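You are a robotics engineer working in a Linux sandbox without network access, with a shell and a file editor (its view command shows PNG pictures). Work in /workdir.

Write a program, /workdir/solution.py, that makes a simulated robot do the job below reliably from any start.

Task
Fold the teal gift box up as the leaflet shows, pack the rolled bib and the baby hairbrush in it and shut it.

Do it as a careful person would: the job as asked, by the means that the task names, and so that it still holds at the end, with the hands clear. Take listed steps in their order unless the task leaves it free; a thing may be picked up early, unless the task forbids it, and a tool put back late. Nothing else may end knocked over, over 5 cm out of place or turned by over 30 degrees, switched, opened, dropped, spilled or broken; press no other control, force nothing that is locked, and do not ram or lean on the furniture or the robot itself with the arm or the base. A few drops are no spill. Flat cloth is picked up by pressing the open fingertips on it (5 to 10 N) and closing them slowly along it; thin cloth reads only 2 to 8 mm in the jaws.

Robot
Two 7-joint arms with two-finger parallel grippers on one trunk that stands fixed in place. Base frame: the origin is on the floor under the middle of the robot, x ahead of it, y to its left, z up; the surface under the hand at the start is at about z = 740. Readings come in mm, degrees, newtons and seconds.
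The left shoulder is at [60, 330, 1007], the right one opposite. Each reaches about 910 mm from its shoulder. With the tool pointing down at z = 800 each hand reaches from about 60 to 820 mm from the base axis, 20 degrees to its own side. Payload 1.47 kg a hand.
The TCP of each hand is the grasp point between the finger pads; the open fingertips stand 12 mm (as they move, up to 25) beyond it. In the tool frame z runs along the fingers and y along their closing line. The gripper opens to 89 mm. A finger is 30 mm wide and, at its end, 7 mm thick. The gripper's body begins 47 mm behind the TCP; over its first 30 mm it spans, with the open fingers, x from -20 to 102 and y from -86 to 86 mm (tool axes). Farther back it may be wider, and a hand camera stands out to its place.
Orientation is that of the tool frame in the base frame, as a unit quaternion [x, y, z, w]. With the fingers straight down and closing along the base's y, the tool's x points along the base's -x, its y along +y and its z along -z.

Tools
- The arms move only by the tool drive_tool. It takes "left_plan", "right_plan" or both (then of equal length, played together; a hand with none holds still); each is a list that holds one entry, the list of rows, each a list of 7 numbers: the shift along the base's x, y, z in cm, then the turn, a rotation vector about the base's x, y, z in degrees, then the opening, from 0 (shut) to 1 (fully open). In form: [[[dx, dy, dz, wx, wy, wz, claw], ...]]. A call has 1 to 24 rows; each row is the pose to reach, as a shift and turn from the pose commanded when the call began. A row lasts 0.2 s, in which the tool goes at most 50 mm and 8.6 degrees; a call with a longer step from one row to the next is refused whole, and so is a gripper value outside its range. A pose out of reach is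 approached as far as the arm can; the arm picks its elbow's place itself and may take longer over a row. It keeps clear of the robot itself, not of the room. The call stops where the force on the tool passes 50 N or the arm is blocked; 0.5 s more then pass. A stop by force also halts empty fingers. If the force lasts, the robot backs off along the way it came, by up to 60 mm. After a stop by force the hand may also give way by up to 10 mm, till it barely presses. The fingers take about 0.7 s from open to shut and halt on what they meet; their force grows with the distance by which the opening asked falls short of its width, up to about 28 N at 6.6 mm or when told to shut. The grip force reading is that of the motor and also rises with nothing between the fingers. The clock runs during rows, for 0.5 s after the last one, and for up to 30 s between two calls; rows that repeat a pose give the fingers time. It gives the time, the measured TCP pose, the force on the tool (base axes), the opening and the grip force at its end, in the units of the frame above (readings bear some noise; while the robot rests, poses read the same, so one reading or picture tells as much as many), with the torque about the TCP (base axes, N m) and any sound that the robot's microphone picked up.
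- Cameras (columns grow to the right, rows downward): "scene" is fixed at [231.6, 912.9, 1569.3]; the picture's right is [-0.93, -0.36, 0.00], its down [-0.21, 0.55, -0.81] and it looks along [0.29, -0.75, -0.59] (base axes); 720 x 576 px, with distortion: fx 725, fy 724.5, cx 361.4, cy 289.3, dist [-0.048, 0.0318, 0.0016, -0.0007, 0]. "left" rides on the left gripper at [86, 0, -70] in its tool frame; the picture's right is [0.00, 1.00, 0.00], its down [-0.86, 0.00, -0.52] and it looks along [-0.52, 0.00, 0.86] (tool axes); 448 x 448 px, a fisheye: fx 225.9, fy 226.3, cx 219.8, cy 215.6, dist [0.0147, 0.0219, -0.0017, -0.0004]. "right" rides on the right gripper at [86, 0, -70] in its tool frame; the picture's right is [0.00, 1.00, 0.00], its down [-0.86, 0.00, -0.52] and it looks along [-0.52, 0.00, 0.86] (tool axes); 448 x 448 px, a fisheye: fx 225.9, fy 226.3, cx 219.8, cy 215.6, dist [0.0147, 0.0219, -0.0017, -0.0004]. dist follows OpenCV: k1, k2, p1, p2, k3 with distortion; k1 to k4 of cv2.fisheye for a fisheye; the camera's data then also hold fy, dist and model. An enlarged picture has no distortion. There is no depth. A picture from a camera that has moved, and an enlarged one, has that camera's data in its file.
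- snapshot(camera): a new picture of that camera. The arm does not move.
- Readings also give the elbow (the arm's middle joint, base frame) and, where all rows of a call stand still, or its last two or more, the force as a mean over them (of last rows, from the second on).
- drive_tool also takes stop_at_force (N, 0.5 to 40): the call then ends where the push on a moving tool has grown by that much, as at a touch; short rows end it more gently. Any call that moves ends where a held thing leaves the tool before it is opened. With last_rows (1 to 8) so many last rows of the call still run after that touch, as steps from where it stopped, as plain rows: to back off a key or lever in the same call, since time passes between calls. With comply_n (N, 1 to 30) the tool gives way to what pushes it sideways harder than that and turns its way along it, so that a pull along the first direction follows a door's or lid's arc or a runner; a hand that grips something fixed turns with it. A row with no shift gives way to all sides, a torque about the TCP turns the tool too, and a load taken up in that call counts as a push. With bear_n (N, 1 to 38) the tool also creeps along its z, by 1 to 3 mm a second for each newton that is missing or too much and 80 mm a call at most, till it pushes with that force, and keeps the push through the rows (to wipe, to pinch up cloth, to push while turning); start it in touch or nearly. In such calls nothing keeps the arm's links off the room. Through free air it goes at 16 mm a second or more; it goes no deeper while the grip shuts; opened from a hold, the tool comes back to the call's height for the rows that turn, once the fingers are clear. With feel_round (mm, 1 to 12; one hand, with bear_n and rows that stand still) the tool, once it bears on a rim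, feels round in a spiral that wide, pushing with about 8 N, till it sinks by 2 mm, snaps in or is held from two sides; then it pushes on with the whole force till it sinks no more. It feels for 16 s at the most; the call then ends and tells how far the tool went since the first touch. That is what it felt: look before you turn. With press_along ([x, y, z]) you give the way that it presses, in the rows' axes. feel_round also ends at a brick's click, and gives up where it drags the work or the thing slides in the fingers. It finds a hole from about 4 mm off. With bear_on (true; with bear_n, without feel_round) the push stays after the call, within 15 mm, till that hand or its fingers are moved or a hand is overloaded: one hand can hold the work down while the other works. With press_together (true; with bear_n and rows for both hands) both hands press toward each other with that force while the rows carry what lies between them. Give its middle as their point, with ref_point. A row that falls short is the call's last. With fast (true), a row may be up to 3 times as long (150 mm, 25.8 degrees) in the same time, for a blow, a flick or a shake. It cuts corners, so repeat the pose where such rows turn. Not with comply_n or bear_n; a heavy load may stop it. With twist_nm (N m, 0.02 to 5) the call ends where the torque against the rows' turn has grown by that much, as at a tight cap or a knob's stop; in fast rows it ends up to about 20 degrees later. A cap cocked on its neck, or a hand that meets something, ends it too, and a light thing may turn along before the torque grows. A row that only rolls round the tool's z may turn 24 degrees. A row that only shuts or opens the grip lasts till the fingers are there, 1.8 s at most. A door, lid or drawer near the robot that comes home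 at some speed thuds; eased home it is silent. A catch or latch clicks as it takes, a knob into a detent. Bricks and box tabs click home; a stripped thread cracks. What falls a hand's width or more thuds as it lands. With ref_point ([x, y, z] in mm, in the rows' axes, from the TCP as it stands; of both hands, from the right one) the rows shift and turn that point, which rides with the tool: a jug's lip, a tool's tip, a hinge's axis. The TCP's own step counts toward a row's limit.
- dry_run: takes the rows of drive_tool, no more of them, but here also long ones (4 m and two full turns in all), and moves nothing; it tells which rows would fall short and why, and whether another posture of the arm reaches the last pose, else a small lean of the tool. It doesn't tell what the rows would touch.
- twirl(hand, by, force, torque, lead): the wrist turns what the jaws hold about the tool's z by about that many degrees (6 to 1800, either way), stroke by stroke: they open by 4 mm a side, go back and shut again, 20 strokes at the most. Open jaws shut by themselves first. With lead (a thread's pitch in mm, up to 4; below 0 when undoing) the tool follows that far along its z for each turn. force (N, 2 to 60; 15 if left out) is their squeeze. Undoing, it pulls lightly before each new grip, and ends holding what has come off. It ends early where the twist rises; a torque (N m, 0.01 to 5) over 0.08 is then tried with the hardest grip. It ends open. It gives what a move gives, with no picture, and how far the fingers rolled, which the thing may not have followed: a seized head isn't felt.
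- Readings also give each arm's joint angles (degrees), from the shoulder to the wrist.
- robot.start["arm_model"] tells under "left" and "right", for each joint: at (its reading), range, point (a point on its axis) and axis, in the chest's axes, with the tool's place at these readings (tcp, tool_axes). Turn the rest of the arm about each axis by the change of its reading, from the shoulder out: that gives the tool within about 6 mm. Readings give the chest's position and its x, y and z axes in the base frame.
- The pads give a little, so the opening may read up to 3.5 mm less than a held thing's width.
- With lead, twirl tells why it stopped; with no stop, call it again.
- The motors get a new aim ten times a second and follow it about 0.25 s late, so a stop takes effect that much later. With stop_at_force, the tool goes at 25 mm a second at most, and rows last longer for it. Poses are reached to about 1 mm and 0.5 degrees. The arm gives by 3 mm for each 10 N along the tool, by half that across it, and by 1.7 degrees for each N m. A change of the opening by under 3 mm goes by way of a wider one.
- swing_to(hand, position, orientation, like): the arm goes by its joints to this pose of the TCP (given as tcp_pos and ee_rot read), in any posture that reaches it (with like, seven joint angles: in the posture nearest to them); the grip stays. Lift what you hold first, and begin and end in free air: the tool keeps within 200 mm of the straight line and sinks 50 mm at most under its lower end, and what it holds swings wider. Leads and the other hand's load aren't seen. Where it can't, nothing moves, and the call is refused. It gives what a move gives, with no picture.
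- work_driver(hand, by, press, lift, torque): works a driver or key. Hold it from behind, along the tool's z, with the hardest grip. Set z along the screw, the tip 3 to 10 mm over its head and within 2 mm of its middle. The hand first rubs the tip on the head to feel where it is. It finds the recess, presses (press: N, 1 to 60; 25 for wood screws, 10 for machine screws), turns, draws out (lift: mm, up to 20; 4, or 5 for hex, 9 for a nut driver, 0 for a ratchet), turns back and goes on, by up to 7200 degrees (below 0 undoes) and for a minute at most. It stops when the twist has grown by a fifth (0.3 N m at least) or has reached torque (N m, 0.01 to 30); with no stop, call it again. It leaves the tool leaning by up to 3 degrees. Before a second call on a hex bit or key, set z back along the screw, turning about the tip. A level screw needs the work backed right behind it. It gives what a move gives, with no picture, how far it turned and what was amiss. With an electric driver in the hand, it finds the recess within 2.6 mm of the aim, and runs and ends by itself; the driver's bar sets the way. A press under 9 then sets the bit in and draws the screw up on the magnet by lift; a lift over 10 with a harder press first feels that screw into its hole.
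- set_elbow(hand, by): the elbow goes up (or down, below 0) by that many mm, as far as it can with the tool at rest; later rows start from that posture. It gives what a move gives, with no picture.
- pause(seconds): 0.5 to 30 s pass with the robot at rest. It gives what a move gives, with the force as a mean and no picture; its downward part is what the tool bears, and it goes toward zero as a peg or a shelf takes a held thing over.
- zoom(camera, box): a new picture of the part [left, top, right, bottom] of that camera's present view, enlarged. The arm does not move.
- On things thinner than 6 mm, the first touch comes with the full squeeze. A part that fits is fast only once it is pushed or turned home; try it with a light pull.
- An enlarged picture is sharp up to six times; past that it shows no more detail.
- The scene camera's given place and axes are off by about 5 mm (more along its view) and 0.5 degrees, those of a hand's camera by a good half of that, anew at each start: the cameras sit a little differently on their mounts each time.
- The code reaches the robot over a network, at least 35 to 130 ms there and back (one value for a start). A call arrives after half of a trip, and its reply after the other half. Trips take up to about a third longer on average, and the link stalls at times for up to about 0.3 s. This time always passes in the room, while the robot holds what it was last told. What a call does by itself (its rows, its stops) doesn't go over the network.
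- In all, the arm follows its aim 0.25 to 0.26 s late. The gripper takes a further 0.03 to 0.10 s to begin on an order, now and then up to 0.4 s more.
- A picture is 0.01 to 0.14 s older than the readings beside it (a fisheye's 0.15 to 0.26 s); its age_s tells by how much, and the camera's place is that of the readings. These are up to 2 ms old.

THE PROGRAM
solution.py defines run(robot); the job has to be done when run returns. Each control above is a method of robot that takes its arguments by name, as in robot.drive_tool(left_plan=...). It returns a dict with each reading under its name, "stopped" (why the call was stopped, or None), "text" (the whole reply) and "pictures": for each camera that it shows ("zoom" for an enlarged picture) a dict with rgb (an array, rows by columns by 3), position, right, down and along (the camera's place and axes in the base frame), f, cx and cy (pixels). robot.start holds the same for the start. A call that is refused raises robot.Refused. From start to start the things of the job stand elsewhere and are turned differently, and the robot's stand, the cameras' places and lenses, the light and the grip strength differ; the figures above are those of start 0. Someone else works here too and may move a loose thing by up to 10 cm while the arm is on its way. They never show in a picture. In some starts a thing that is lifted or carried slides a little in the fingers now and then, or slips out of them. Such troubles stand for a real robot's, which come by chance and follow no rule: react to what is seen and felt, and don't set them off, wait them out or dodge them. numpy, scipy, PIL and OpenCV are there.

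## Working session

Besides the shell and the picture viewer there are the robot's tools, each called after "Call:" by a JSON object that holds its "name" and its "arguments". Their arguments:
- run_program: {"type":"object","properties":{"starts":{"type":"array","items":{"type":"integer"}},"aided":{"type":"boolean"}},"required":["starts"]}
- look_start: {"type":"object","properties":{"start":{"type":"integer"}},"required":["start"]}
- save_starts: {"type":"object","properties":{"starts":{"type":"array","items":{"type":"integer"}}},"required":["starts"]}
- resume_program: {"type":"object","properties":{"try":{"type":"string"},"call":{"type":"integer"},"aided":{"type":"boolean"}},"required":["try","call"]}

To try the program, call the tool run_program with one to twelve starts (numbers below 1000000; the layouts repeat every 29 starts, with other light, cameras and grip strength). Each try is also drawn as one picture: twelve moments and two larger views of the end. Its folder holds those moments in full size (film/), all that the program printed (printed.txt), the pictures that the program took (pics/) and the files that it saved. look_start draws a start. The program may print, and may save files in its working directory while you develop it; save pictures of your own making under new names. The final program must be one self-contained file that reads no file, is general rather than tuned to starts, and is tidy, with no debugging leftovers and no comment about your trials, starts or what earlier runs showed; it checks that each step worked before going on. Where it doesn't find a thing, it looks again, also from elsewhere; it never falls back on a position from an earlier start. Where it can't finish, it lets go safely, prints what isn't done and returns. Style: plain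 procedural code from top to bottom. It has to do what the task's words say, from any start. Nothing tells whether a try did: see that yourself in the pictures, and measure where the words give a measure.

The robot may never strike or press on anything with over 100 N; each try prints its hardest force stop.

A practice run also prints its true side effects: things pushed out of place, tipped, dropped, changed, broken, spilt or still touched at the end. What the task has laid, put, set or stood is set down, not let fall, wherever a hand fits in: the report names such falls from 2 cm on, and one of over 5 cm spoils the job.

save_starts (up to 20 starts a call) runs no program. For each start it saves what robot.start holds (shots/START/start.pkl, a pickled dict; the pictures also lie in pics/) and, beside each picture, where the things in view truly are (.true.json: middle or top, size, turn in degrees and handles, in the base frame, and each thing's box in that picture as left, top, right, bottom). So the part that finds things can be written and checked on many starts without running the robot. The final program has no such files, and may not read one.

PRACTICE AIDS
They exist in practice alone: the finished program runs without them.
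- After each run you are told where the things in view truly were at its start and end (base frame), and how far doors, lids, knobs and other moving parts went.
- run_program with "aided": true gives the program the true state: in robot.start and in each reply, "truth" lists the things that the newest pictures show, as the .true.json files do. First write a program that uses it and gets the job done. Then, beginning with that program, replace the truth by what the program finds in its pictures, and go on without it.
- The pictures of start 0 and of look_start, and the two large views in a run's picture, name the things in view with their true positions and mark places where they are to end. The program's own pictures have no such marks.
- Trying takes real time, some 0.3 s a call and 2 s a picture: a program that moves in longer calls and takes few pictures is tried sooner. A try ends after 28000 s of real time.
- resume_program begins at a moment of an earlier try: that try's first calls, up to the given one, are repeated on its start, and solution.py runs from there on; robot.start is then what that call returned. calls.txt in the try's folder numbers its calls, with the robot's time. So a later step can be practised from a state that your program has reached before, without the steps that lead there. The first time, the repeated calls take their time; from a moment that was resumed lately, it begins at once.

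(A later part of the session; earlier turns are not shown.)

```bash
cd /workdir; cat src/p2.py
```

```text
# ---------------------------------------------------------------- the shapes of the things

END = {-1: "near", 1: "far"}
Panel = namedtuple("Panel", "parent hinge outward outline")


def blank_panels():
    """The flat blank: each panel's parent, a point of its hinge, its direction and its outline.
    The box rocks on the hinge between base and back wall, so their angles count from the table."""
    def whole(*half):
        return list(half) + [(-x, y) for x, y in half[::-1]]

    panels = {
        "base": Panel(None, (0, 76.5), -Y, whole((96.5, -76.5), (96.5, 76.5))),
        "front wall": Panel("base", (0, -76.5), -Y, whole((98, -76.5), (98, -129.5))),
        "wall top": Panel("front wall", (0, -129.5), -Y, whole((96, -129.5), (96, -136.5))),
        "inner wall": Panel("wall top", (0, -136.5), -Y, whole((94, -136.5), (91, -186.5))),
        "back wall": Panel(None, (0, 76.5), Y, whole((97, 76.5), (97, 129.5))),
        "lid": Panel("back wall", (0, 129.5), Y, whole((92, 129.5), (92, 272.5))),
        "flap": Panel("lid", (0, 272.5), Y, whole((87, 272.5), (76, 317.5)))}
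    for sx, end in END.items():
        def half(*outline, sy=1):
            return [(sx * x, sy * y) for x, y in outline]

        ear = (99, 73.4), (147.5, 73.4), (147.5, 112), (138, 133), (99, 133)
        panels[end + " side"] = Panel("base", (sx * 96.5, 0), sx * X,
                                      half((96.5, -73.5), (149.5, -73.5), (149.5, 73.5), (96.5, 73.5)))
        panels[end + " front ear"] = Panel(end + " side", (0, -73.4), -Y, half(*ear, sy=-1))
        panels[end + " back ear"] = Panel(end + " side", (0, 73.4), Y, half(*ear))
        panels[end + " tab"] = Panel("inner wall", (0, -186.5), -Y,
                                     half((36, -180), (70, -180), (70, -189.5), (36, -189.5)))
        panels[end + " wing"] = Panel("lid", (sx * 92, 0), sx * X, half(
            (92, 135), (108, 141), (120, 154), (131, 171), (137, 187), (137, 249), (92, 265)))
    return panels


PANELS = blank_panels()

# Areas on the table as oblongs: (half length along x, lowest y, highest y).
BLANK_AREA = [(150, -133, 133), (137, 0, 260), (96, -190, 318)]
WORK_AREA = BLANK_AREA + [(186, -30, 30), (172, 190, 240), (28, -216, 348)]
BOX_AREA = [(98, -78, 78)]
THING_AREA = [(68, -23, 23)]


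def folded(folds):
    """Each panel's mid-plane corners and normal in the box frame, for the hinge angles in folds."""
    motions, faces = {None: (np.eye(3), np.zeros(3))}, {}
    for name, panel in PANELS.items():
        turn, shift = motions[panel.parent]
        if folds.get(name):
            hinge = vec(*panel.hinge, 1.5)
            fold = Rotation.from_rotvec(np.cross(panel.outward, Z) * np.radians(folds[name])).as_matrix()
            turn, shift = turn @ fold, shift + turn @ (hinge - fold @ hinge)
        motions[name] = turn, shift
        faces[name] = np.array([(*p, 1.5) for p in panel.outline]) @ turn.T + shift, turn[:, 2]
    return faces


def grid(*ranges):
    return np.stack(np.meshgrid(*ranges, indexing="ij"), -1).reshape(-1, len(ranges)).astype(float)


def spread(reach, step):
    return np.arange(-round(reach / step), round(reach / step) + 1) * step


def panel_points(folds):
    """Points spread evenly over all panels."""
    points = []
    for corners, _ in folded(folds).values():
        a, b, c, d = corners[[0, len(corners) // 2 - 1, -2, -1]]
        counts = np.round(np.linalg.norm([b - a, d - a], axis=1) / 22)
        shares = grid(*[(np.arange(n) + .5) / n for n in counts])
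        points += [(a + (b - a) * u) * (1 - v) + (d + (c - d) * u) * v for u, v in shares]
    return np.array(points)


def rim(half_length, half_width, z, x=0, squareness=1):
    """Points round an oval, or with a small squareness a rounded oblong."""
    a = np.arange(5, 360, 10)
    u, v = (np.sign(f(a)) * abs(f(a)) ** squareness for f in (cos, sin))
    return np.column_stack([x + half_length * u, half_width * v, z + 0 * a])


# What the pictures show at points on and round each thing: (points, colour, weight).
# Their x is the long axis; the brush's points toward its head.
LOOKS = {
    "bib": [(grid([-58, -48, -38, -30, 30, 38, 48, 58], [-15, 0, 15], [17]), "yellow", 2),
            (grid(spread(16, 8), [-16, 16], [17]), "wood", .5),
            (rim(76, 33, 12, squareness=.3), "plain", 1.5)],
    "brush": [(grid(np.arange(-65, -6, 4), [-5, 0, 5], [10]), "wood", 2),
              (rim(34, 18.5, 7, x=31), "wood", .5),
              (rim(33, 17, 7, x=31), "head", .5),
              (np.r_[grid(31 + spread(25, 5), spread(6, 6), [25]), grid(31 + spread(12, 4), [-12, 12], [25])],
               "tufts", 1.3),
              (np.r_[grid(np.arange(-72, -12, 5), [-14, 14], [8]), grid([-72], spread(8, 2), [8])], "plain", 1),
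              (np.r_[grid(np.arange(-80, -12, 5), [-28, 28], [5]), rim(55, 42, 5, x=31)[np.r_[0:12, 24:36]]],
               "bare", 2.2)]}
# The same for a thing that has fallen and may have any side up: its outline as it faces the camera.
FALLEN_LOOKS = {
    "bib": [(grid([-56, -48, -38, -30, 30, 38, 48, 56], [-9, 0, 9]), "yellow", 2),
            (grid(spread(16, 8), [-9, 9]), "wood", .5),
            (rim(78, 33, 0, squareness=.3), "plain", 1.5)],
    "brush": [(grid(np.arange(-68, -6, 4), [-3, 0, 3]), "wood", 2),
              (np.r_[grid(33 + spread(33, 3), spread(6, 3)), grid(33 + spread(15, 3), [-16, -12, 12, 16])],
               "head", 2),
              (grid(np.arange(-72, -6, 5), [-15, 15]), "plain", 1),
              (grid([-76, -73, 75, 79], spread(6, 2)), "plain", .8),
              (np.r_[grid(np.arange(-62, -16, 3), [-15, 15]), rim(52, 42, 0, x=31)[np.r_[0:12, 24:36], :2]],
               "bare", 1)]}
# The slopes and heights at which it may rest.
FLAT = (0, 0)
RESTS = [FLAT, (0, 27), (0, 54)] + [(sign * slope, 0) for slope in (13, 23, 31, 40, 50) for sign in (1, -1)]


# ---------------------------------------------------------------- pictures

def ramp(value, low, high):
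    return np.clip((value - low) / (high - low), 0, 1)


def camera(view, mount=None):
    """The camera's place and its axes as rows, corrected for how it sits on its mount."""
    mount = S.mounts[view.hand] if mount is None else mount
    return (view.eye + mount[:3] @ view.axes,
            Rotation.from_rotvec(mount[3:], degrees=True).as_matrix() @ view.axes)


def bent(angle, k):
    square = angle * angle
    return angle * (1 + square * (k[0] + square * (k[1] + square * (k[2] + square * k[3]))))


def pixel_rays(view, pixels):
    """Unit rays of pixels (column, row), in the camera's axes."""
    flat = (pixels - view.centre) / view.focal
    radius = np.linalg.norm(flat, axis=-1, keepdims=True) + 1e-9
    angle = radius.copy()
    for _ in range(8):
        angle *= radius / bent(angle, view.dist)
    return np.concatenate([flat / radius * np.sin(angle), np.cos(angle)], -1)


def read_at(view, image, points):
    """The image's values where points of the base frame are seen; 0 outside the picture."""
    eye, axes = camera(view)
    p = ((points - eye) @ axes.T).astype(np.float32).reshape(-1, points.shape[-2], 3)
    radius = np.hypot(p[..., 0], p[..., 1]) + 1e-6
    scale = bent(np.minimum(np.arctan2(radius, p[..., 2]), 1.5), view.dist) / radius
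    u, v = ((p[..., i] * scale * view.focal[i] + view.centre[i]).astype(np.float32) for i in (0, 1))
    return cv2.remap(image, u, v, cv2.INTER_LINEAR)


def clear_pixels(view, rays, other_arm):
    """The pixels that neither the lens's rim, the own gripper's body nor the other arm covers."""
    clear = rays[..., 2] > cos(63)
    clear[int(.76 * len(clear)):] = False
    for centre, radius in other_arm:
        toward = view.axes @ (centre - view.eye)
        clear &= rays @ toward < np.sqrt(max(0, toward @ toward - radius ** 2))
    return clear


def arm_balls(hand, readings):
    """Balls that cover an arm from the gripper's body to the elbow."""
    tcp, elbow = vec(*readings[hand + "_tcp_pos"]), vec(*readings[hand + "_elbow"])
    x, _, z = Rotation.from_quat(readings[hand + "_ee_rot"]).as_matrix().T
    wrist = tcp - z * (WRIST - 25)
    return ([(tcp - z * back, 55) for back in range(80, WRIST, 30)] + [(tcp - z * 85 + x * 70, 42)]
            + [(wrist + (elbow - wrist) * t, 62) for t in np.linspace(0, 1, 10)])


def make_view(hand, picture, readings):
    """A picture with its camera and, for each colour, a map: 1 for it, -1 against it, 0 unknown."""
    view = SimpleNamespace(hand=hand, eye=vec(*picture["position"]), dist=picture["dist"],
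                           axes=np.array([picture[k] for k in ("right", "down", "along")], float),
                           focal=vec(picture["f"], picture["fy"]), centre=vec(picture["cx"], picture["cy"]))
    rgb = cv2.GaussianBlur(picture["rgb"].astype(np.float32), (0, 0), .7)
    height = len(rgb)
    grey_body = np.median(rgb[int(.84 * height):int(.95 * height), int(.3 * height):int(.7 * height)], (0, 1))
    r, g, b = (rgb * grey_body.mean() / grey_body).transpose(2, 0, 1)
    rays = pixel_rays(view, np.indices(r.shape)[::-1].transpose(1, 2, 0).astype(float))
    clear = clear_pixels(view, rays, arm_balls(other(hand), readings))
    teal = ramp((g - r) / (g + r + 30), .08, .18) * ramp((g - b) / (g + b + 30), -.14, -.08)
    light, warmth = rgb.mean(2), (r - b) / (r + b + 20)
    lightest = clear & (light >= np.percentile(light[clear], 90))
    light_share = light / np.median(light[lightest])
    warm = ramp(warmth - np.clip(np.median(warmth[lightest]), .02, .08), .05, .1) * ramp(light_share, .15, .25)
    yellow = warm * ramp((g - b) / (abs(r - b) + 10), .58, .68)
    bright = ramp(light_share, .42, .56) * (1 - teal) * (1 - warm)
    _, patches, sizes, _ = cv2.connectedComponentsWithStats((bright > .05).astype(np.uint8))
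    ground = bright * (sizes[patches, cv2.CC_STAT_AREA] > 1500)   # without the print on the lid
    contrast = np.hypot(*np.gradient(np.log(b + 40)))
    busy = cv2.GaussianBlur(contrast, (0, 0), 1.2)
    tufts = ramp(busy, .005, .014) * ramp(light_share, .25, .4) * (1 - warm) * (1 - teal)
    maps = {"teal": teal - ground, "yellow": 2 * yellow - warm - bright - teal,
            "wood": warm - 2 * yellow - bright - teal, "tufts": 2 * tufts - 1, "head": 2 * (warm + tufts) - 1,
            "bare": 2 * (bright * ramp(busy, .03, .012) + teal + yellow) - 1,
            "plain": bright + teal - warm, "warm": warm, "clear": 1,
            "beige": ramp((3 * r - 2 * b) / np.median((3 * r - 2 * b)[lightest]), .5, 1),
            "contrast": contrast}
    view.maps = {name: (image * clear).astype(np.float32) for name, image in maps.items()}
    view.outline = pixel_rays(view, outline_pixels((g + b) / 2 - r, teal * clear, ground * clear))
    known = np.zeros_like(clear)
    known[::3, ::3] = abs(view.maps["teal"][::3, ::3]) > .8
    view.rays, view.is_teal = rays[known], view.maps["teal"][known] > 0
    return view


def outline_pixels(signal, teal, bright):
    """Where teal meets something light, to a fraction of a pixel."""
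    block = np.ones((7, 7), np.uint8)
    high, low = cv2.dilate(signal, block), cv2.erode(signal, block)
    inside = (signal > (high + low) / 2).astype(np.uint8)
    border = inside > cv2.erode(inside, cv2.getStructuringElement(cv2.MORPH_CROSS, (3, 3)))
    for shown in (teal, bright):
        border &= cv2.dilate((shown > .9).astype(np.uint8), block[:5, :5]) > 0
    slope = np.stack(np.gradient(signal)[::-1], -1)[border]
    shift = ((high + low) / 2 - signal)[border, None] * slope / ((slope ** 2).sum(1, keepdims=True) + 1e-6)
    return (np.argwhere(border)[:, ::-1] + shift)[np.linalg.norm(shift, axis=1) < 1.5]


def look(hand):
    return make_view(hand, S.robot.snapshot(camera=hand)["pictures"][hand], S.last)


def top_view(view, name, xs, ys, z=0):
    """One of the view's maps laid out on the table: a row for each x, a column for each y."""
    return read_at(view, view.maps[name], grid(xs, ys, [S.table + z]).reshape(len(xs), len(ys), 3))


# ---------------------------------------------------------------- finding things

def placed(points, places, side):
    """Points of a thing's own frame in the base frame, a row for each place (x, y, heading)."""
    c, s = cos(places[:, 2:]), sin(places[:, 2:])
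    x, y, z = np.transpose(points) * vec(1, side, 1)[:, None]
    return np.stack([places[:, :1] + c * x - s * y, places[:, 1:2] + s * x + c * y, S.table + z + 0 * c], -1)


def agreement(views, looks, places, put):
    """For each place, how well the pictures show the thing there, from -1 to 1.
    put(points, places, view) takes the thing's points to the base frame."""
    if len(places) > 20000:
        return np.concatenate([agreement(views, looks, part, put) for part in np.array_split(places, 2)])
    total = sum(weight * read_at(view, view.maps[colour], put(points, places, view)).mean(1)
                for points, colour, weight in looks for view in views)
    return total / len(views) / sum(weight for _, _, weight in looks)


def best_place(views, looks, places, step, put):
    """The best of the places, refined on finer and finer grids, and its agreement."""
    for kept, share in ((50, .33), (20, .16), (1, .1), (1, .05)):
        best = places[np.argsort(-agreement(views, looks, places, put))[:kept], None]
        places = (best + grid(*[spread(1 if kept > 1 else 2, 1)] * 3) * step * share).reshape(-1, 3)
    scores = agreement(views, looks, places, put)
    return places[scores >= scores.max() - .003].mean(0), scores.max()


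def underside(rest, x):
    """The point under a thing at x along it, in its own frame, for its slope and height."""
    slope, height = rest
    return vec(x * cos(slope), 0, x * sin(slope) + 71 * abs(sin(slope)) + height)


def find_thing(name, views, near, rest):
    """The best place for the bib or the brush, and how well the views show it there.
    rest: how it rests if it has fallen, else None."""
    def put(points, places, view):
        if not rest:
            return placed(points, places, 1)
        middle, ahead = (placed([underside(rest, x) + Z * 15], places, 1) for x in (0, 1))
        across = unit(np.cross(ahead - middle, middle - view.eye))
        return middle + points[:, :1] * (ahead - middle) + points[:, 1:2] * across

    xs, ys = np.arange(250, 1050, 4), np.arange(-700, 700, 4)
    warm = np.max([top_view(view, "warm", xs, ys, underside(rest or FLAT, 0)[2] + 10) for view in views], 0)
    seeds = grid(xs[::3], ys[::3])[cv2.dilate(warm, np.ones((5, 5)))[::3, ::3].ravel() > .7]
    if near is not None:
        seeds = seeds[np.linalg.norm(seeds - near[:2], axis=1) < 170]
    if rest:
        seeds = seeds[np.linalg.norm(seeds[:, None] - S.clutter[:, :2], axis=2).min(1, initial=99) > 30]
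    if not len(seeds):
        return None, 0
    places = np.array([(*seed, heading) for seed in seeds for heading in range(0, 360, 12)])
    return best_place(views, (FALLEN_LOOKS if rest else LOOKS)[name], places, vec(12, 12, 12), put)


def see_thing(name, views, near=None):
    """Note where a thing is; False if no view shows it."""
    known = S.fallen.get(name)
    for rest in (None, FLAT) if known == FLAT else (known,):
        place, score = max((find_thing(name, [view], near, rest) for view in views), key=lambda found: found[1])
        if score > (LIKELY if rest else SURE):
            S.things[name] = place
            return True
    return False


def see_fallen(name, views):
    """Views from two sides tell how a thing rests that has fallen by the box."""
    found = {rest: find_thing(name, views, S.things[name], rest) for rest in RESTS}
    rest = max(RESTS, key=lambda rest: found[rest][1] - .04 * (rest != FLAT))
    S.fallen[name] = FLAT
    if found[rest][1] > LIKELY:
        S.fallen[name], S.things[name] = rest, found[rest][0]


def beyond_outline(view, rays, place, faces, mount=None):
    """How far rays of the camera pass outside the box's outline, in pixels."""
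    eye, axes = camera(view, mount)
    eye = to_box(eye, place)
    corners = np.array([np.resize(c, (8, 3)) if len(c) == 4 else np.r_[c, c[[0] * (8 - len(c))]]
                        for c, _ in faces.values()]) - eye
    normals = np.array([normal for _, normal in faces.values()])[:, None]
    corners -= 1.5 * normals * np.sign((corners * normals).sum(2, keepdims=True))
    planes = np.cross(corners, np.roll(corners, -1, 1))
    planes = np.where(planes.any(2, keepdims=True), planes, planes[:, :1])
    planes = -unit(planes) * np.sign((planes * corners.mean(1, keepdims=True)).sum(2, keepdims=True))
    middles = unit(corners.mean(1))
    spans = np.arccos((unit(corners) * middles[:, None]).sum(2).min(1, keepdims=True))
    rays = (rays @ axes @ box_axes(place)).T
    past_corners = (np.cos(spans) - middles @ rays) / np.sin(spans)
    return np.maximum((planes @ rays).max(1), past_corners).min(0) * view.focal[0]


def fit_box(views, loose=(), calibrate=False):
    """Refine the box's place, the angles of the loose panels and, on request, the cameras'
    mounts, so that its outline matches the pictures. Gives the number of pixels that match."""
    first = np.r_[S.place, [S.folds.get(name, 0) for name in loose], [-.5] * len(views)]
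    doubt = np.r_[30, 30, 10, [6] * len(loose), [.3] * len(views)]
    if calibrate:
        first, doubt = np.r_[first, np.zeros(12)], np.r_[doubt, [3, 3, 3, .3, .3, .3] * 2]

    def unpack(p):
        mounts = dict(zip(HANDS, p[-12:].reshape(2, 6))) if calibrate else S.mounts
        return p[:3], {**S.folds, **dict(zip(loose, p[3:]))}, mounts

    def misses(p, rays):
        place, folds, mounts = unpack(p)
        faces = folded(folds)
        return [beyond_outline(view, r, place, faces, mounts[view.hand]) - bloom
                for view, r, bloom in zip(views, rays, p[3 + len(loose):])]

    p = first
    for reach in (8, 4, 2, 1.2):
        near = [view.outline[abs(miss) < reach][::2]
                for view, miss in zip(views, misses(p, [view.outline for view in views]))]
        p = least_squares(lambda q: np.r_[np.concatenate(misses(q, near)) / reach, (q - first) / doubt],
                          p, x_scale=doubt, loss="soft_l1", max_nfev=6).x
    S.place, S.folds, S.mounts = unpack(p)
    return sum(2 * len(rays) for rays in near)


def mismatch(view, folds):
    """Counts of pixels: light ones inside the box's outline, teal ones outside it, and all inside."""
    beyond = beyond_outline(view, view.rays, S.place, folded(folds))
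    return ramp(-beyond[~view.is_teal], 1, 3).sum(), ramp(beyond[view.is_teal], 0, 2).sum(), np.sum(beyond < 0)


def misfit(views, changes):
    return sum(sum(mismatch(view, {**S.folds, **changes})[:2]) for view in views)


def box_fits(views):
    return all(light < 10 + .035 * area for light, _, area in (mismatch(view, S.folds) for view in views))


def back_crease():
    return S.folds.get("base", 0) + S.folds.get("back wall", 0)


def see_box(views):
    """Update the box's place, whether it rests on its base or its lid, and the moved panels' angles."""
    settled = ("ear", "top", "inner") + ("side", "front") * S.locked
    place, folds = S.place, dict(S.folds)
    if back_crease():
        S.folds.update(min(({"base": back_crease(), "back wall": 0}, {"base": 0, "back wall": back_crease()}),
                           key=lambda rest: misfit(views, rest)))
    for lost in (False, True):
        if lost:
            nearby = grid(spread(140, 20), spread(140, 20), spread(90, 10))
            S.folds = folds
            S.place = search_box(views, place + nearby, vec(20, 20, 10))
        for name in S.moved:
            S.folds[name] = min(range(0, 111, 5), key=lambda angle: misfit(views, {name: angle})
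                                + abs(angle - S.folds.get(name, 0)) / 10)
        loose = [name for name, angle in S.folds.items() if angle and not set(name.split()) & set(settled)]
        if fit_box(views, sorted({*loose, *S.moved})) > 50 and box_fits(views):
            S.moved = []
            return
    raise Hitch("the box does not look as it should")


def search_box(views, places, step):
    looks = [(panel_points(S.folds), "teal", 1)]
    return best_place(views, looks, places, step, lambda points, at, _: placed(points, at, S.side))[0]


def find_blank(views):
    """Find the flat blank anywhere on the table and name the hands after its ends."""
    xs, ys = np.arange(200, 1000, 8), np.arange(-600, 600, 8)
    teal = sum(top_view(view, "teal", xs, ys) for view in views)
    middle = grid(xs, ys)[np.argmax(cv2.blur(np.clip(teal, -1, 1), (25, 25)))]
    places = grid(middle[0] + spread(150, 25), middle[1] + spread(200, 25), np.arange(0, 360, 10))
    S.side, S.folds = 1, {}
    S.place = search_box(views, places, vec(25, 25, 10))
    if cos(S.place[2]) < 0:
        S.side, S.place[2] = -1, S.place[2] - 180
    S.place[2] = (S.place[2] + 180) % 360 - 180
    S.F, S.L = HANDS[::-S.side]


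def find_edge(views):
    """The table's near edge as (x at y = 0, slope)."""
    ys = S.place[1] + spread(300, 10)
    lines = grid(np.arange(230, S.place[0]), spread(.1, .005))
    points = np.stack(np.broadcast_arrays(lines[:, :1] + lines[:, 1:] * ys, ys, S.table), -1)
    steps = 0
    for view in views:
        outer, inner = ({name: read_at(view, view.maps[name], points + X * by)
                         for name in ("beige", "teal", "clear")} for by in (-3, 3))
        seen = np.minimum(outer["clear"], inner["clear"]) * (np.maximum(outer["teal"], inner["teal"]) < .2)
        steps = steps + ((inner["beige"] - outer["beige"]) * (seen > .99)).sum(1)
    return lines[np.argmax(steps)]


def find_clutter(views):
    """Points of the table where two views show something else than the blank and the things."""
    xs, ys = np.arange(230, 1000, 5), np.arange(-650, 650, 5)
    points = grid(xs, ys, [S.table])
    marks = np.array([cv2.dilate(top_view(view, "contrast", xs, ys), np.ones((3, 3))) > .05 for view in views])
    plain = np.array([top_view(view, "plain", xs, ys) > .9 for view in views]) & ~marks
    marked = (marks.sum(0) >= 2) & (marks.sum(0) > plain.sum(0))
    marked |= np.all([np.maximum(top_view(view, "beige", xs, ys), top_view(view, "teal", xs, ys)) < .3
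                      for view in views], 0)
    marked = cv2.morphologyEx(marked.astype(np.uint8), cv2.MORPH_OPEN, np.ones((2, 2))) > 0
    marked[1::2] = marked[:, 1::2] = False
    points = points[marked.ravel()]
    keep = (past_edge(points) > 20) & (gap(points, S.place[None], BLANK_AREA)[0] > 20)
    for place in S.things.values():
        keep &= gap(points, place[None], THING_AREA)[0] > 25
    return points[keep]


def past_edge(points):
    """How far points of the base frame lie beyond the table's near edge."""
    return points[..., 0] - S.edge[0] - S.edge[1] * points[..., 1]


def gap(points, places, area):
    """How far the points lie outside an area of oblongs, a row for each place of that area."""
    c, s = cos(places[:, 2:]), sin(places[:, 2:])
    dx, dy = points[:, 0] - places[:, :1], points[:, 1] - places[:, 1:2]
    x, y = abs(c * dx + s * dy), (c * dy - s * dx) * S.side
    return np.min([np.maximum(x - half, np.maximum(low - y, y - high)) for half, low, high in area], 0)
```

```bash
cd /workdir; cat src/p3.py
```

```text
# ---------------------------------------------------------------- looking over the table

def way_over(hand, target):
    """The poses on the way to target, high enough to pass over the box.
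    A wide turn of the wrist goes by way of the camera facing ahead."""
    start = S.aim[hand]
    points = to_base(np.vstack([corners for corners, _ in folded(S.folds).values()] + [panel_points(S.folds)]))
    apart = np.linalg.norm((points[:, None] - np.linspace(start.at, target.at, 20))[..., :2], axis=2)
    height = points[apart.min(1) < 110, 2].max(initial=S.table) + 36
    way = [lifted(end, max(0, height - end.at[2])) for end in (start, target)]
    if (target.turn * start.turn.inv()).magnitude() > np.radians(120):
        way.insert(1, base_pose(Z, -Z, X, target.opening)._replace(at=(way[0].at + way[1].at) / 2))
    return [reachable(hand, p) for p in way + [target]]


def travel(targets):
    """Go to poses in the air; a hand that draws back to its own side goes first."""
    def draws_back(hand):
        start, end = (p.at - p.turn.apply(Z * WRIST) for p in (S.aim[hand], targets[hand]))
        return (end - start)[1] * SIDEWAYS[hand] > 0

    first = [hand for hand in targets if draws_back(hand)]
    for hands in (first, [hand for hand in targets if hand not in first]):
        if hands:
            move({hand: way_over(hand, targets[hand]) for hand in hands}, hold=1, free=True)


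def note_things(views):
    for name in LOOKS:
        see_thing(name, views)


def search_table(name):
    """Look for a thing from several places all over the table."""
    if name in S.fallen:
        S.fallen[name] = FLAT
    for x, y, tilt in ((520, 130, 0), (470, 420, 0), (740, 450, 25), (740, 200, 25)):
        travel({hand: base_pose(vec(x, y * SIDEWAYS[hand], S.table + 240), lean(-X, tilt), X)
                for hand in HANDS})
        if see_thing(name, [look(hand) for hand in HANDS]):
            return
    raise Hitch(f"the {name} is nowhere to be seen")


def survey():
    """Find everything. Seeing the blank from opposite sides also shows how the cameras sit."""
    move({hand: S.aim[hand]._replace(at=vec(460, 250 * SIDEWAYS[hand], S.table + 290), opening=0)
          for hand in HANDS}, free=True)
    views = []
    for x, toward, tilt, roll in ((540, -X, 22, -160), (560, X, 0, 15)):
        for hand in HANDS:
            swing(hand, base_pose(vec(x, 210 * SIDEWAYS[hand], S.table + 260), lean(toward, tilt), toward),
                  [15, 15, 0, 100, 0, 80, roll])
        wait(.5)
        views += [look(hand) for hand in HANDS]
    find_blank(views)
    fit_box(views, calibrate=True)
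    if fit_box(views, calibrate=True) < 800 or not box_fits(views):
        S.mounts = {hand: np.zeros(6) for hand in HANDS}
        raise Hitch("the flat blank was not seen clearly")
    S.edge = find_edge(views)
    note_things(views)
    for name in LOOKS:
        if name not in S.things:
            search_table(name)
    S.clutter = find_clutter(views)


def overview():
    """Pictures of the whole box from both hands."""
    x, y, _ = to_base((0, 65, 0))
    travel({hand: base_pose(vec(np.clip(x, 430, 560), y + 130 * sy, S.table + 250), lean(Y * sy, 12), Y * sy)
            for hand, sy in SIDEWAYS.items()})
    return [look(hand) for hand in HANDS]


# ---------------------------------------------------------------- carrying the bib and the brush

def outside(name, area):
    """How far a thing's middle lies outside an area round the box."""
    return gap(S.things[name][None], S.place[None], area)[0, 0]


def grip_point(name):
    """Where the fingertips go by a thing, in its own frame: clear of a raised head and of the box's ears."""
    place, rest = S.things[name], S.fallen.get(name, FLAT)
    x = GRIPS[name][0] - max(0, rest[0]) / 2
    if name == "bib" and outside(name, BOX_AREA) < 0:
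        x = np.clip((S.place - place) @ vec(cos(place[2]), sin(place[2]), 0), -25, 25)
    x, _, z = underside(rest, x)
    return vec(x, 0, max(0, z - 8))


def grasp_pose(name, hand):
    """The open hand round a thing, and by how much it has to lean to reach there."""
    place, thickness = S.things[name], GRIPS[name][1]
    axis = vec(cos(place[2]), sin(place[2]), 0)
    spot = placed([grip_point(name)], place[None], 1)[0, 0]
    axis *= np.sign(axis @ (spot - shoulder(hand)))
    leans = grid(np.arange(0, 46, 3), spread(24, 3))
    for ahead, aside in sorted(leans, key=lambda a: a[0] + 2.5 * abs(a[1])):
        along = unit(-Z + axis * tan(ahead) + np.cross(Z, axis) * tan(aside))
        if reach_short(hand, spot - along * WRIST) < 0:
            tip = spot + Z * (1.5 + 15 * sin(ahead) + (thickness / 2 + 7) * abs(sin(aside)))
            return base_pose(tip, along, axis, thickness)._replace(opening=thickness + 24), ahead + abs(aside)
    raise Hitch(f"the {name} lies out of reach")


def nearer_hand(place):
    return min(HANDS, key=lambda hand: reach_short(hand, vec(*place[:2], 0)))


def hover_over(name):
    """Bring the nearer hand over a thing and look till it is right above it."""
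    for _ in range(5):
        place = S.things[name]
        hand = nearer_hand(place)
        aside = SIDEWAYS[other(hand)]
        y = aside * max(300, aside * place[1] + 320, aside * S.place[1] + 280)
        travel({other(hand): base_pose(vec(500, y, S.table + 240), lean(Y * aside, 12), Y * aside),
                hand: lifted(grasp_pose(name, hand)[0], HOVER)})
        if not see_thing(name, [look(hand)], place):
            search_table(name)
        elif np.linalg.norm((S.things[name] - place)[:2]) < 15:
            return hand
    raise Hitch(f"the {name} could not be made out")


def pick(name):
    """Take hold of a thing where it lies; gives the hand."""
    hand = hover_over(name)
    for _ in range(3):
        place = S.things[name]
        travel({hand: lifted(grasp_pose(name, hand)[0], 70)})
        if not see_thing(name, [look(hand)], place):
            raise Hitch(f"the {name} is no longer under the hand")
        if np.linalg.norm((S.things[name] - place)[:2]) < 8:
            break
    floor = 3 * (outside(name, BOX_AREA if S.locked else BLANK_AREA) < 0)
    grasp = lifted(grasp_pose(name, hand)[0], floor)
    if move({hand: [lifted(grasp, 60), grasp]}, step=15, stop_at_force=8):
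        if measured(hand).at[2] > grasp.at[2] + 5 + min(30, grip_point(name)[2]):
            raise Hitch(f"a finger met something beside the {name}")
        move({hand: lifted(measured(hand), 2)})
    around = S.aim[hand]
    move({hand: around._replace(opening=0)}, hold=3)
    if not .5 < width(hand) / GRIPS[name][1] < (2.6 if name in S.fallen else 1.4):
        move({hand: around}, hold=2)
        raise Hitch(f"the {name} is not between the fingers")
    height = floor + grip_point(name)[2] + (around.at - grasp.at)[2]
    S.held = SimpleNamespace(name=name, hand=hand, origin=S.aim[hand], height=height)
    return hand


def set_down(target):
    """Lower the held thing onto target and let go. False if something is in its way.
    A thing that is held aslant turns level in the fingers as it is pressed down."""
    hand, name = S.held.hand, S.held.name
    move({hand: way_over(hand, lifted(target, CARRY + S.held.height))}, step=35, free=True)
    if move({hand: lifted(target, -1)}, step=15, stop_at_force=16 if name in S.fallen else 6):
        if measured(hand).at[2] > target.at[2] + 20 + S.held.height / 3:
            return False
    S.held = None
    move({hand: S.aim[hand]._replace(opening=max(width(hand), GRIPS[name][1]) + 16)}, hold=3, free=True)
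    move({hand: reachable(hand, lifted(S.aim[hand], HOVER))}, hold=1, free=True)
    return True


def carry(name, goal, floor=0):
    """Move a thing to a goal (x, y, heading of its long axis either way) and look at it there."""
    hand = pick(name)
    place, grasp = S.things[name], S.held.origin
    axis = vec(cos(place[2]), sin(place[2]), 0)
    ahead = vec(cos(goal[2]), sin(goal[2]), 0) @ (vec(*goal[:2], 0) - shoulder(hand))
    change = goal[2] - place[2] + 180 * (ahead * (axis @ grasp.turn.apply(X)) < 0)
    turn = Rotation.from_rotvec(Z * change, degrees=True)
    at = vec(*goal[:2], floor - S.held.height) + turn.apply(grasp.at - vec(*place[:2], 0))
    target = Pose(at, turn * grasp.turn, 0)
    move({hand: lifted(grasp, 12)}, step=6)
    move({hand: lifted(grasp, CARRY)}, step=20)
    if width(hand) < .5 * GRIPS[name][1]:
        raise Hitch(f"the {name} slipped out")
    if not set_down(target):
        raise Hitch(f"the {name} met something on its way down")
    S.things[name] = vec(*goal[:2], place[2] + change)
    if name in S.fallen:
        S.fallen[name] = FLAT
    if not see_thing(name, [look(hand)], S.things[name]):
        S.fallen[name] = FLAT
        raise Hitch(f"the {name} is not where it was put")


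def free_spot(name, box_places):
    """A clear place near the thing, in easy reach and away from the box at all these places."""
    start = S.things[name]
    spots = grid(np.arange(300, 740, 20), start[1] + spread(300, 20), [0, -45, 45])
    outlines = placed(rim(72, 45, 0, squareness=.3), spots, 1)
    points = outlines.reshape(-1, 3)
    room = np.minimum(gap(points, box_places, WORK_AREA).min(0), past_edge(points))
    for place in [place for thing, place in S.things.items() if thing != name]:
        room = np.minimum(room, gap(points, place[None], THING_AREA)[0])
    room = np.minimum(room.reshape(len(spots), -1).min(1),
                      gap(S.clutter, spots, THING_AREA).min(1, initial=99) - 15)
    far = reach_short(nearer_hand(start), spots) + 20
    cost = (np.linalg.norm(spots[:, :2] - start[:2], axis=1) + abs(spots[:, 2]) / 3
            + 3 * np.maximum(0, 20 - room) + 1000 * ((room < 0) | (far > 0)))
    if cost.min() > 1000:
        raise Hitch(f"there is no free spot for the {name}")
    return spots[np.argmin(cost)]


def bring_near(name):
    """Move a thing that only a leaning hand reaches to where an upright one can take it."""
    if grasp_pose(name, nearer_hand(S.things[name]))[1] > 15:
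        carry(name, free_spot(name, S.place[None]))


# ---------------------------------------------------------------- a place to work

def way_to(places):
    """The places that the blank passes when it is slid to these."""
    return [S.place + (places - S.place) * t for t in (.25, .5, .75, 1)]


def in_the_way(points, places):
    """How deep points lie in the blank's way to each place, or in the fingers' way there."""
    gaps = [gap(points, passed, BLANK_AREA) for passed in way_to(places)[:-1]] + [gap(points, places, WORK_AREA)]
    return np.maximum(0, 6 - np.min(gaps, 0).min(1, initial=99))


def awkwardness(places, margin):
    """By how many mm each place fails to suit the folding, with a margin for error."""
    wrists = {S.F: [(172, -93, 0), (135, -213, 0), (0, -205, 0), (0, 85, 0)],
              S.L: [(135, 213, 0), (160, 308, 0), (0, 435, 0), (0, 10, 0)]}
    faults = [reach_short(hand, placed(spots, places, S.side)) for hand, spots in wrists.items()]
    lifted_edges = past_edge(placed([(-149.5, -6, 0), (-137, 215, 0)], places, S.side))
    faults.append(np.minimum(lifted_edges + 8, 16 - lifted_edges))
    faults.append(-past_edge(placed([(-80, -130, 0), (-80, 270, 0)], places, S.side)))
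    faults.append(2 * abs(places[:, 2:]) - 32)
    return np.maximum(0, np.hstack(faults) + margin).sum(1)


def choose_place():
    """Where to fold the box, and the things that have to make way for it."""
    places = np.r_[S.place[None], grid(np.arange(400, 640, 6), spread(230, 10), spread(12, 4))]
    stays = np.arange(len(places)) == 0
    cost = (30 * awkwardness(places, np.where(stays, 0, 7)[:, None]) + 3 * abs(places[:, 2])
            + np.maximum(0, 460 - places[:, 0]) + 80 * ~stays
            + np.linalg.norm((places - S.place) * (1, 1, 3), axis=1) / 2)
    best = np.argsort(cost)[:1500]
    places, cost = places[best], cost[best]
    near = gap(S.clutter, places[::50], WORK_AREA).min(0) < 100
    cost += 25 * in_the_way(S.clutter[near], places)
    blocking = {name: in_the_way(placed(rim(68, 23, 0, squareness=.3), place[None], 1)[0], places)
                + in_the_way(placed(rim(74, 29, 0, squareness=.3), place[None], 1)[0], places) * ~stays[best]
                for name, place in S.things.items()}
    choice = np.argmin(cost + 150 * sum(depth > 0 for depth in blocking.values()))
    return places[choice], [name for name, depth in blocking.items() if depth[choice] > 0]


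def slide_blank(goal, push=12):
    """Slide the flat blank to goal under a fingertip of each hand."""
    count = int(np.linalg.norm((goal - S.place) * (1, 1, 5)) / 6) + 3
    way = S.place + (goal - S.place) * np.linspace(0, 1, count)[:, None]
    spots = {}
    for hand, end, ys in ((S.F, -158, (-100, -30)), (S.L, 285, (225, 160, 100))):
        options = np.r_[[(0, end, 3)], grid([0, 65, -65], ys, [3])]
        faults = np.maximum(20 - past_edge(placed(options, way, S.side)),
                            reach_short(hand, placed(options + 93 * outward(hand), way, S.side))).max(0)
        merit = abs(options[:, 1]) - abs(options[:, 0]) / 3 - 50 * np.maximum(0, faults)
        spots[hand] = options[np.argmax(merit)]

    def touching(hand):
        return finger(spots[hand], outward(hand), 20)

    travel({hand: lifted(touching(hand), 80) for hand in HANDS})
    see_box([look(hand) for hand in HANDS])
    if np.linalg.norm(S.place - way[0]) > 10:
        return
    move({hand: lifted(touching(hand), 5) for hand in HANDS}, free=True)
    move({hand: [touching(hand), loaded(hand, touching(hand), Z * push)] for hand in HANDS}, step=5)
    paths = {hand: [] for hand in HANDS}
    for place in way[1:]:
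        before = {hand: touching(hand).at for hand in HANDS}
        S.place = place
        for hand in HANDS:
            heading = unit(touching(hand).at - before[hand] + 1e-6) @ box_axes(place)
            paths[hand].append(loaded(hand, touching(hand), push * (Z - .37 * heading)))
    move({hand: paths[hand] + [loaded(hand, touching(hand), Z * push)] for hand in HANDS})
    move({hand: [touching(hand), lifted(touching(hand), 70)] for hand in HANDS}, free=True)


def arrange():
    """Bring the blank to where both hands can work all round it."""
    for _ in range(7):
        views = overview()
        see_box(views)
        note_things(views)
        goal, blocking = choose_place()
        if blocking:
            carry(blocking[0], free_spot(blocking[0], np.vstack([S.place] + way_to(goal))))
        elif np.allclose(goal, S.place):
            for name in LOOKS:
                bring_near(name)
            S.bench = goal
            return
        else:
            slide_blank(goal)
    raise Hitch("the blank does not stay in a good place")


# ---------------------------------------------------------------- pinning the card

def lookout(hand, y):
    """The pose from which a hand looks down on the box while the other one works at y."""
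    return pose(vec(0, y, 220) + outward(hand) * 75, lean(outward(hand), 12), outward(hand))


def inspect():
    """Look at the pinned box with the free hand."""
    hand = other(S.pin.hand)
    travel({hand: lookout(hand, S.pin.point[1])})
    see_box([look(hand)])


def pinning(load=(0, 0, 0)):
    return loaded(S.pin.hand, S.pin.pose, vec(*load) + Z * S.pin.push)


def unpin():
    if S.pin:
        hand, target, S.pin = S.pin.hand, S.pin.pose, None
        move({hand: [target, lifted(target, 80)]}, step=20, free=True)


def pin(hand, point, push=25, tilt=25):
    """Press the card onto the table at a point, unless that hand does so already."""
    if S.pin and (S.pin.hand, S.pin.point) == (hand, point):
        return
    unpin()
    S.pin = SimpleNamespace(hand=hand, point=point, push=push, pose=None)
    travel({other(hand): lookout(other(hand), point[1]),
            hand: lifted(finger(point, outward(hand), tilt), 110 - point[2])})
    inspect()
    movable = not S.folds.get("base") if S.locked else "wall top" not in S.folds
    if movable and np.linalg.norm(S.place - S.bench) > 30:
        S.pin = None
        if S.locked:
            turn_box(0)
        else:
            arrange()
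        return pin(hand, point, push, tilt)
    target = finger(point, outward(hand), tilt)
    move({hand: [lifted(target, 70 - point[2] / 2), lifted(target, 5)]}, free=True)
    S.pin.pose = target
    move({hand: [target, pinning()]}, step=6, hold=1)
    inspect()
    if np.linalg.norm(finger(point, outward(hand), tilt).at - target.at) > 8 or force(hand)[2] < push / 2:
        raise Hitch("the finger does not pin the card where it should")
```

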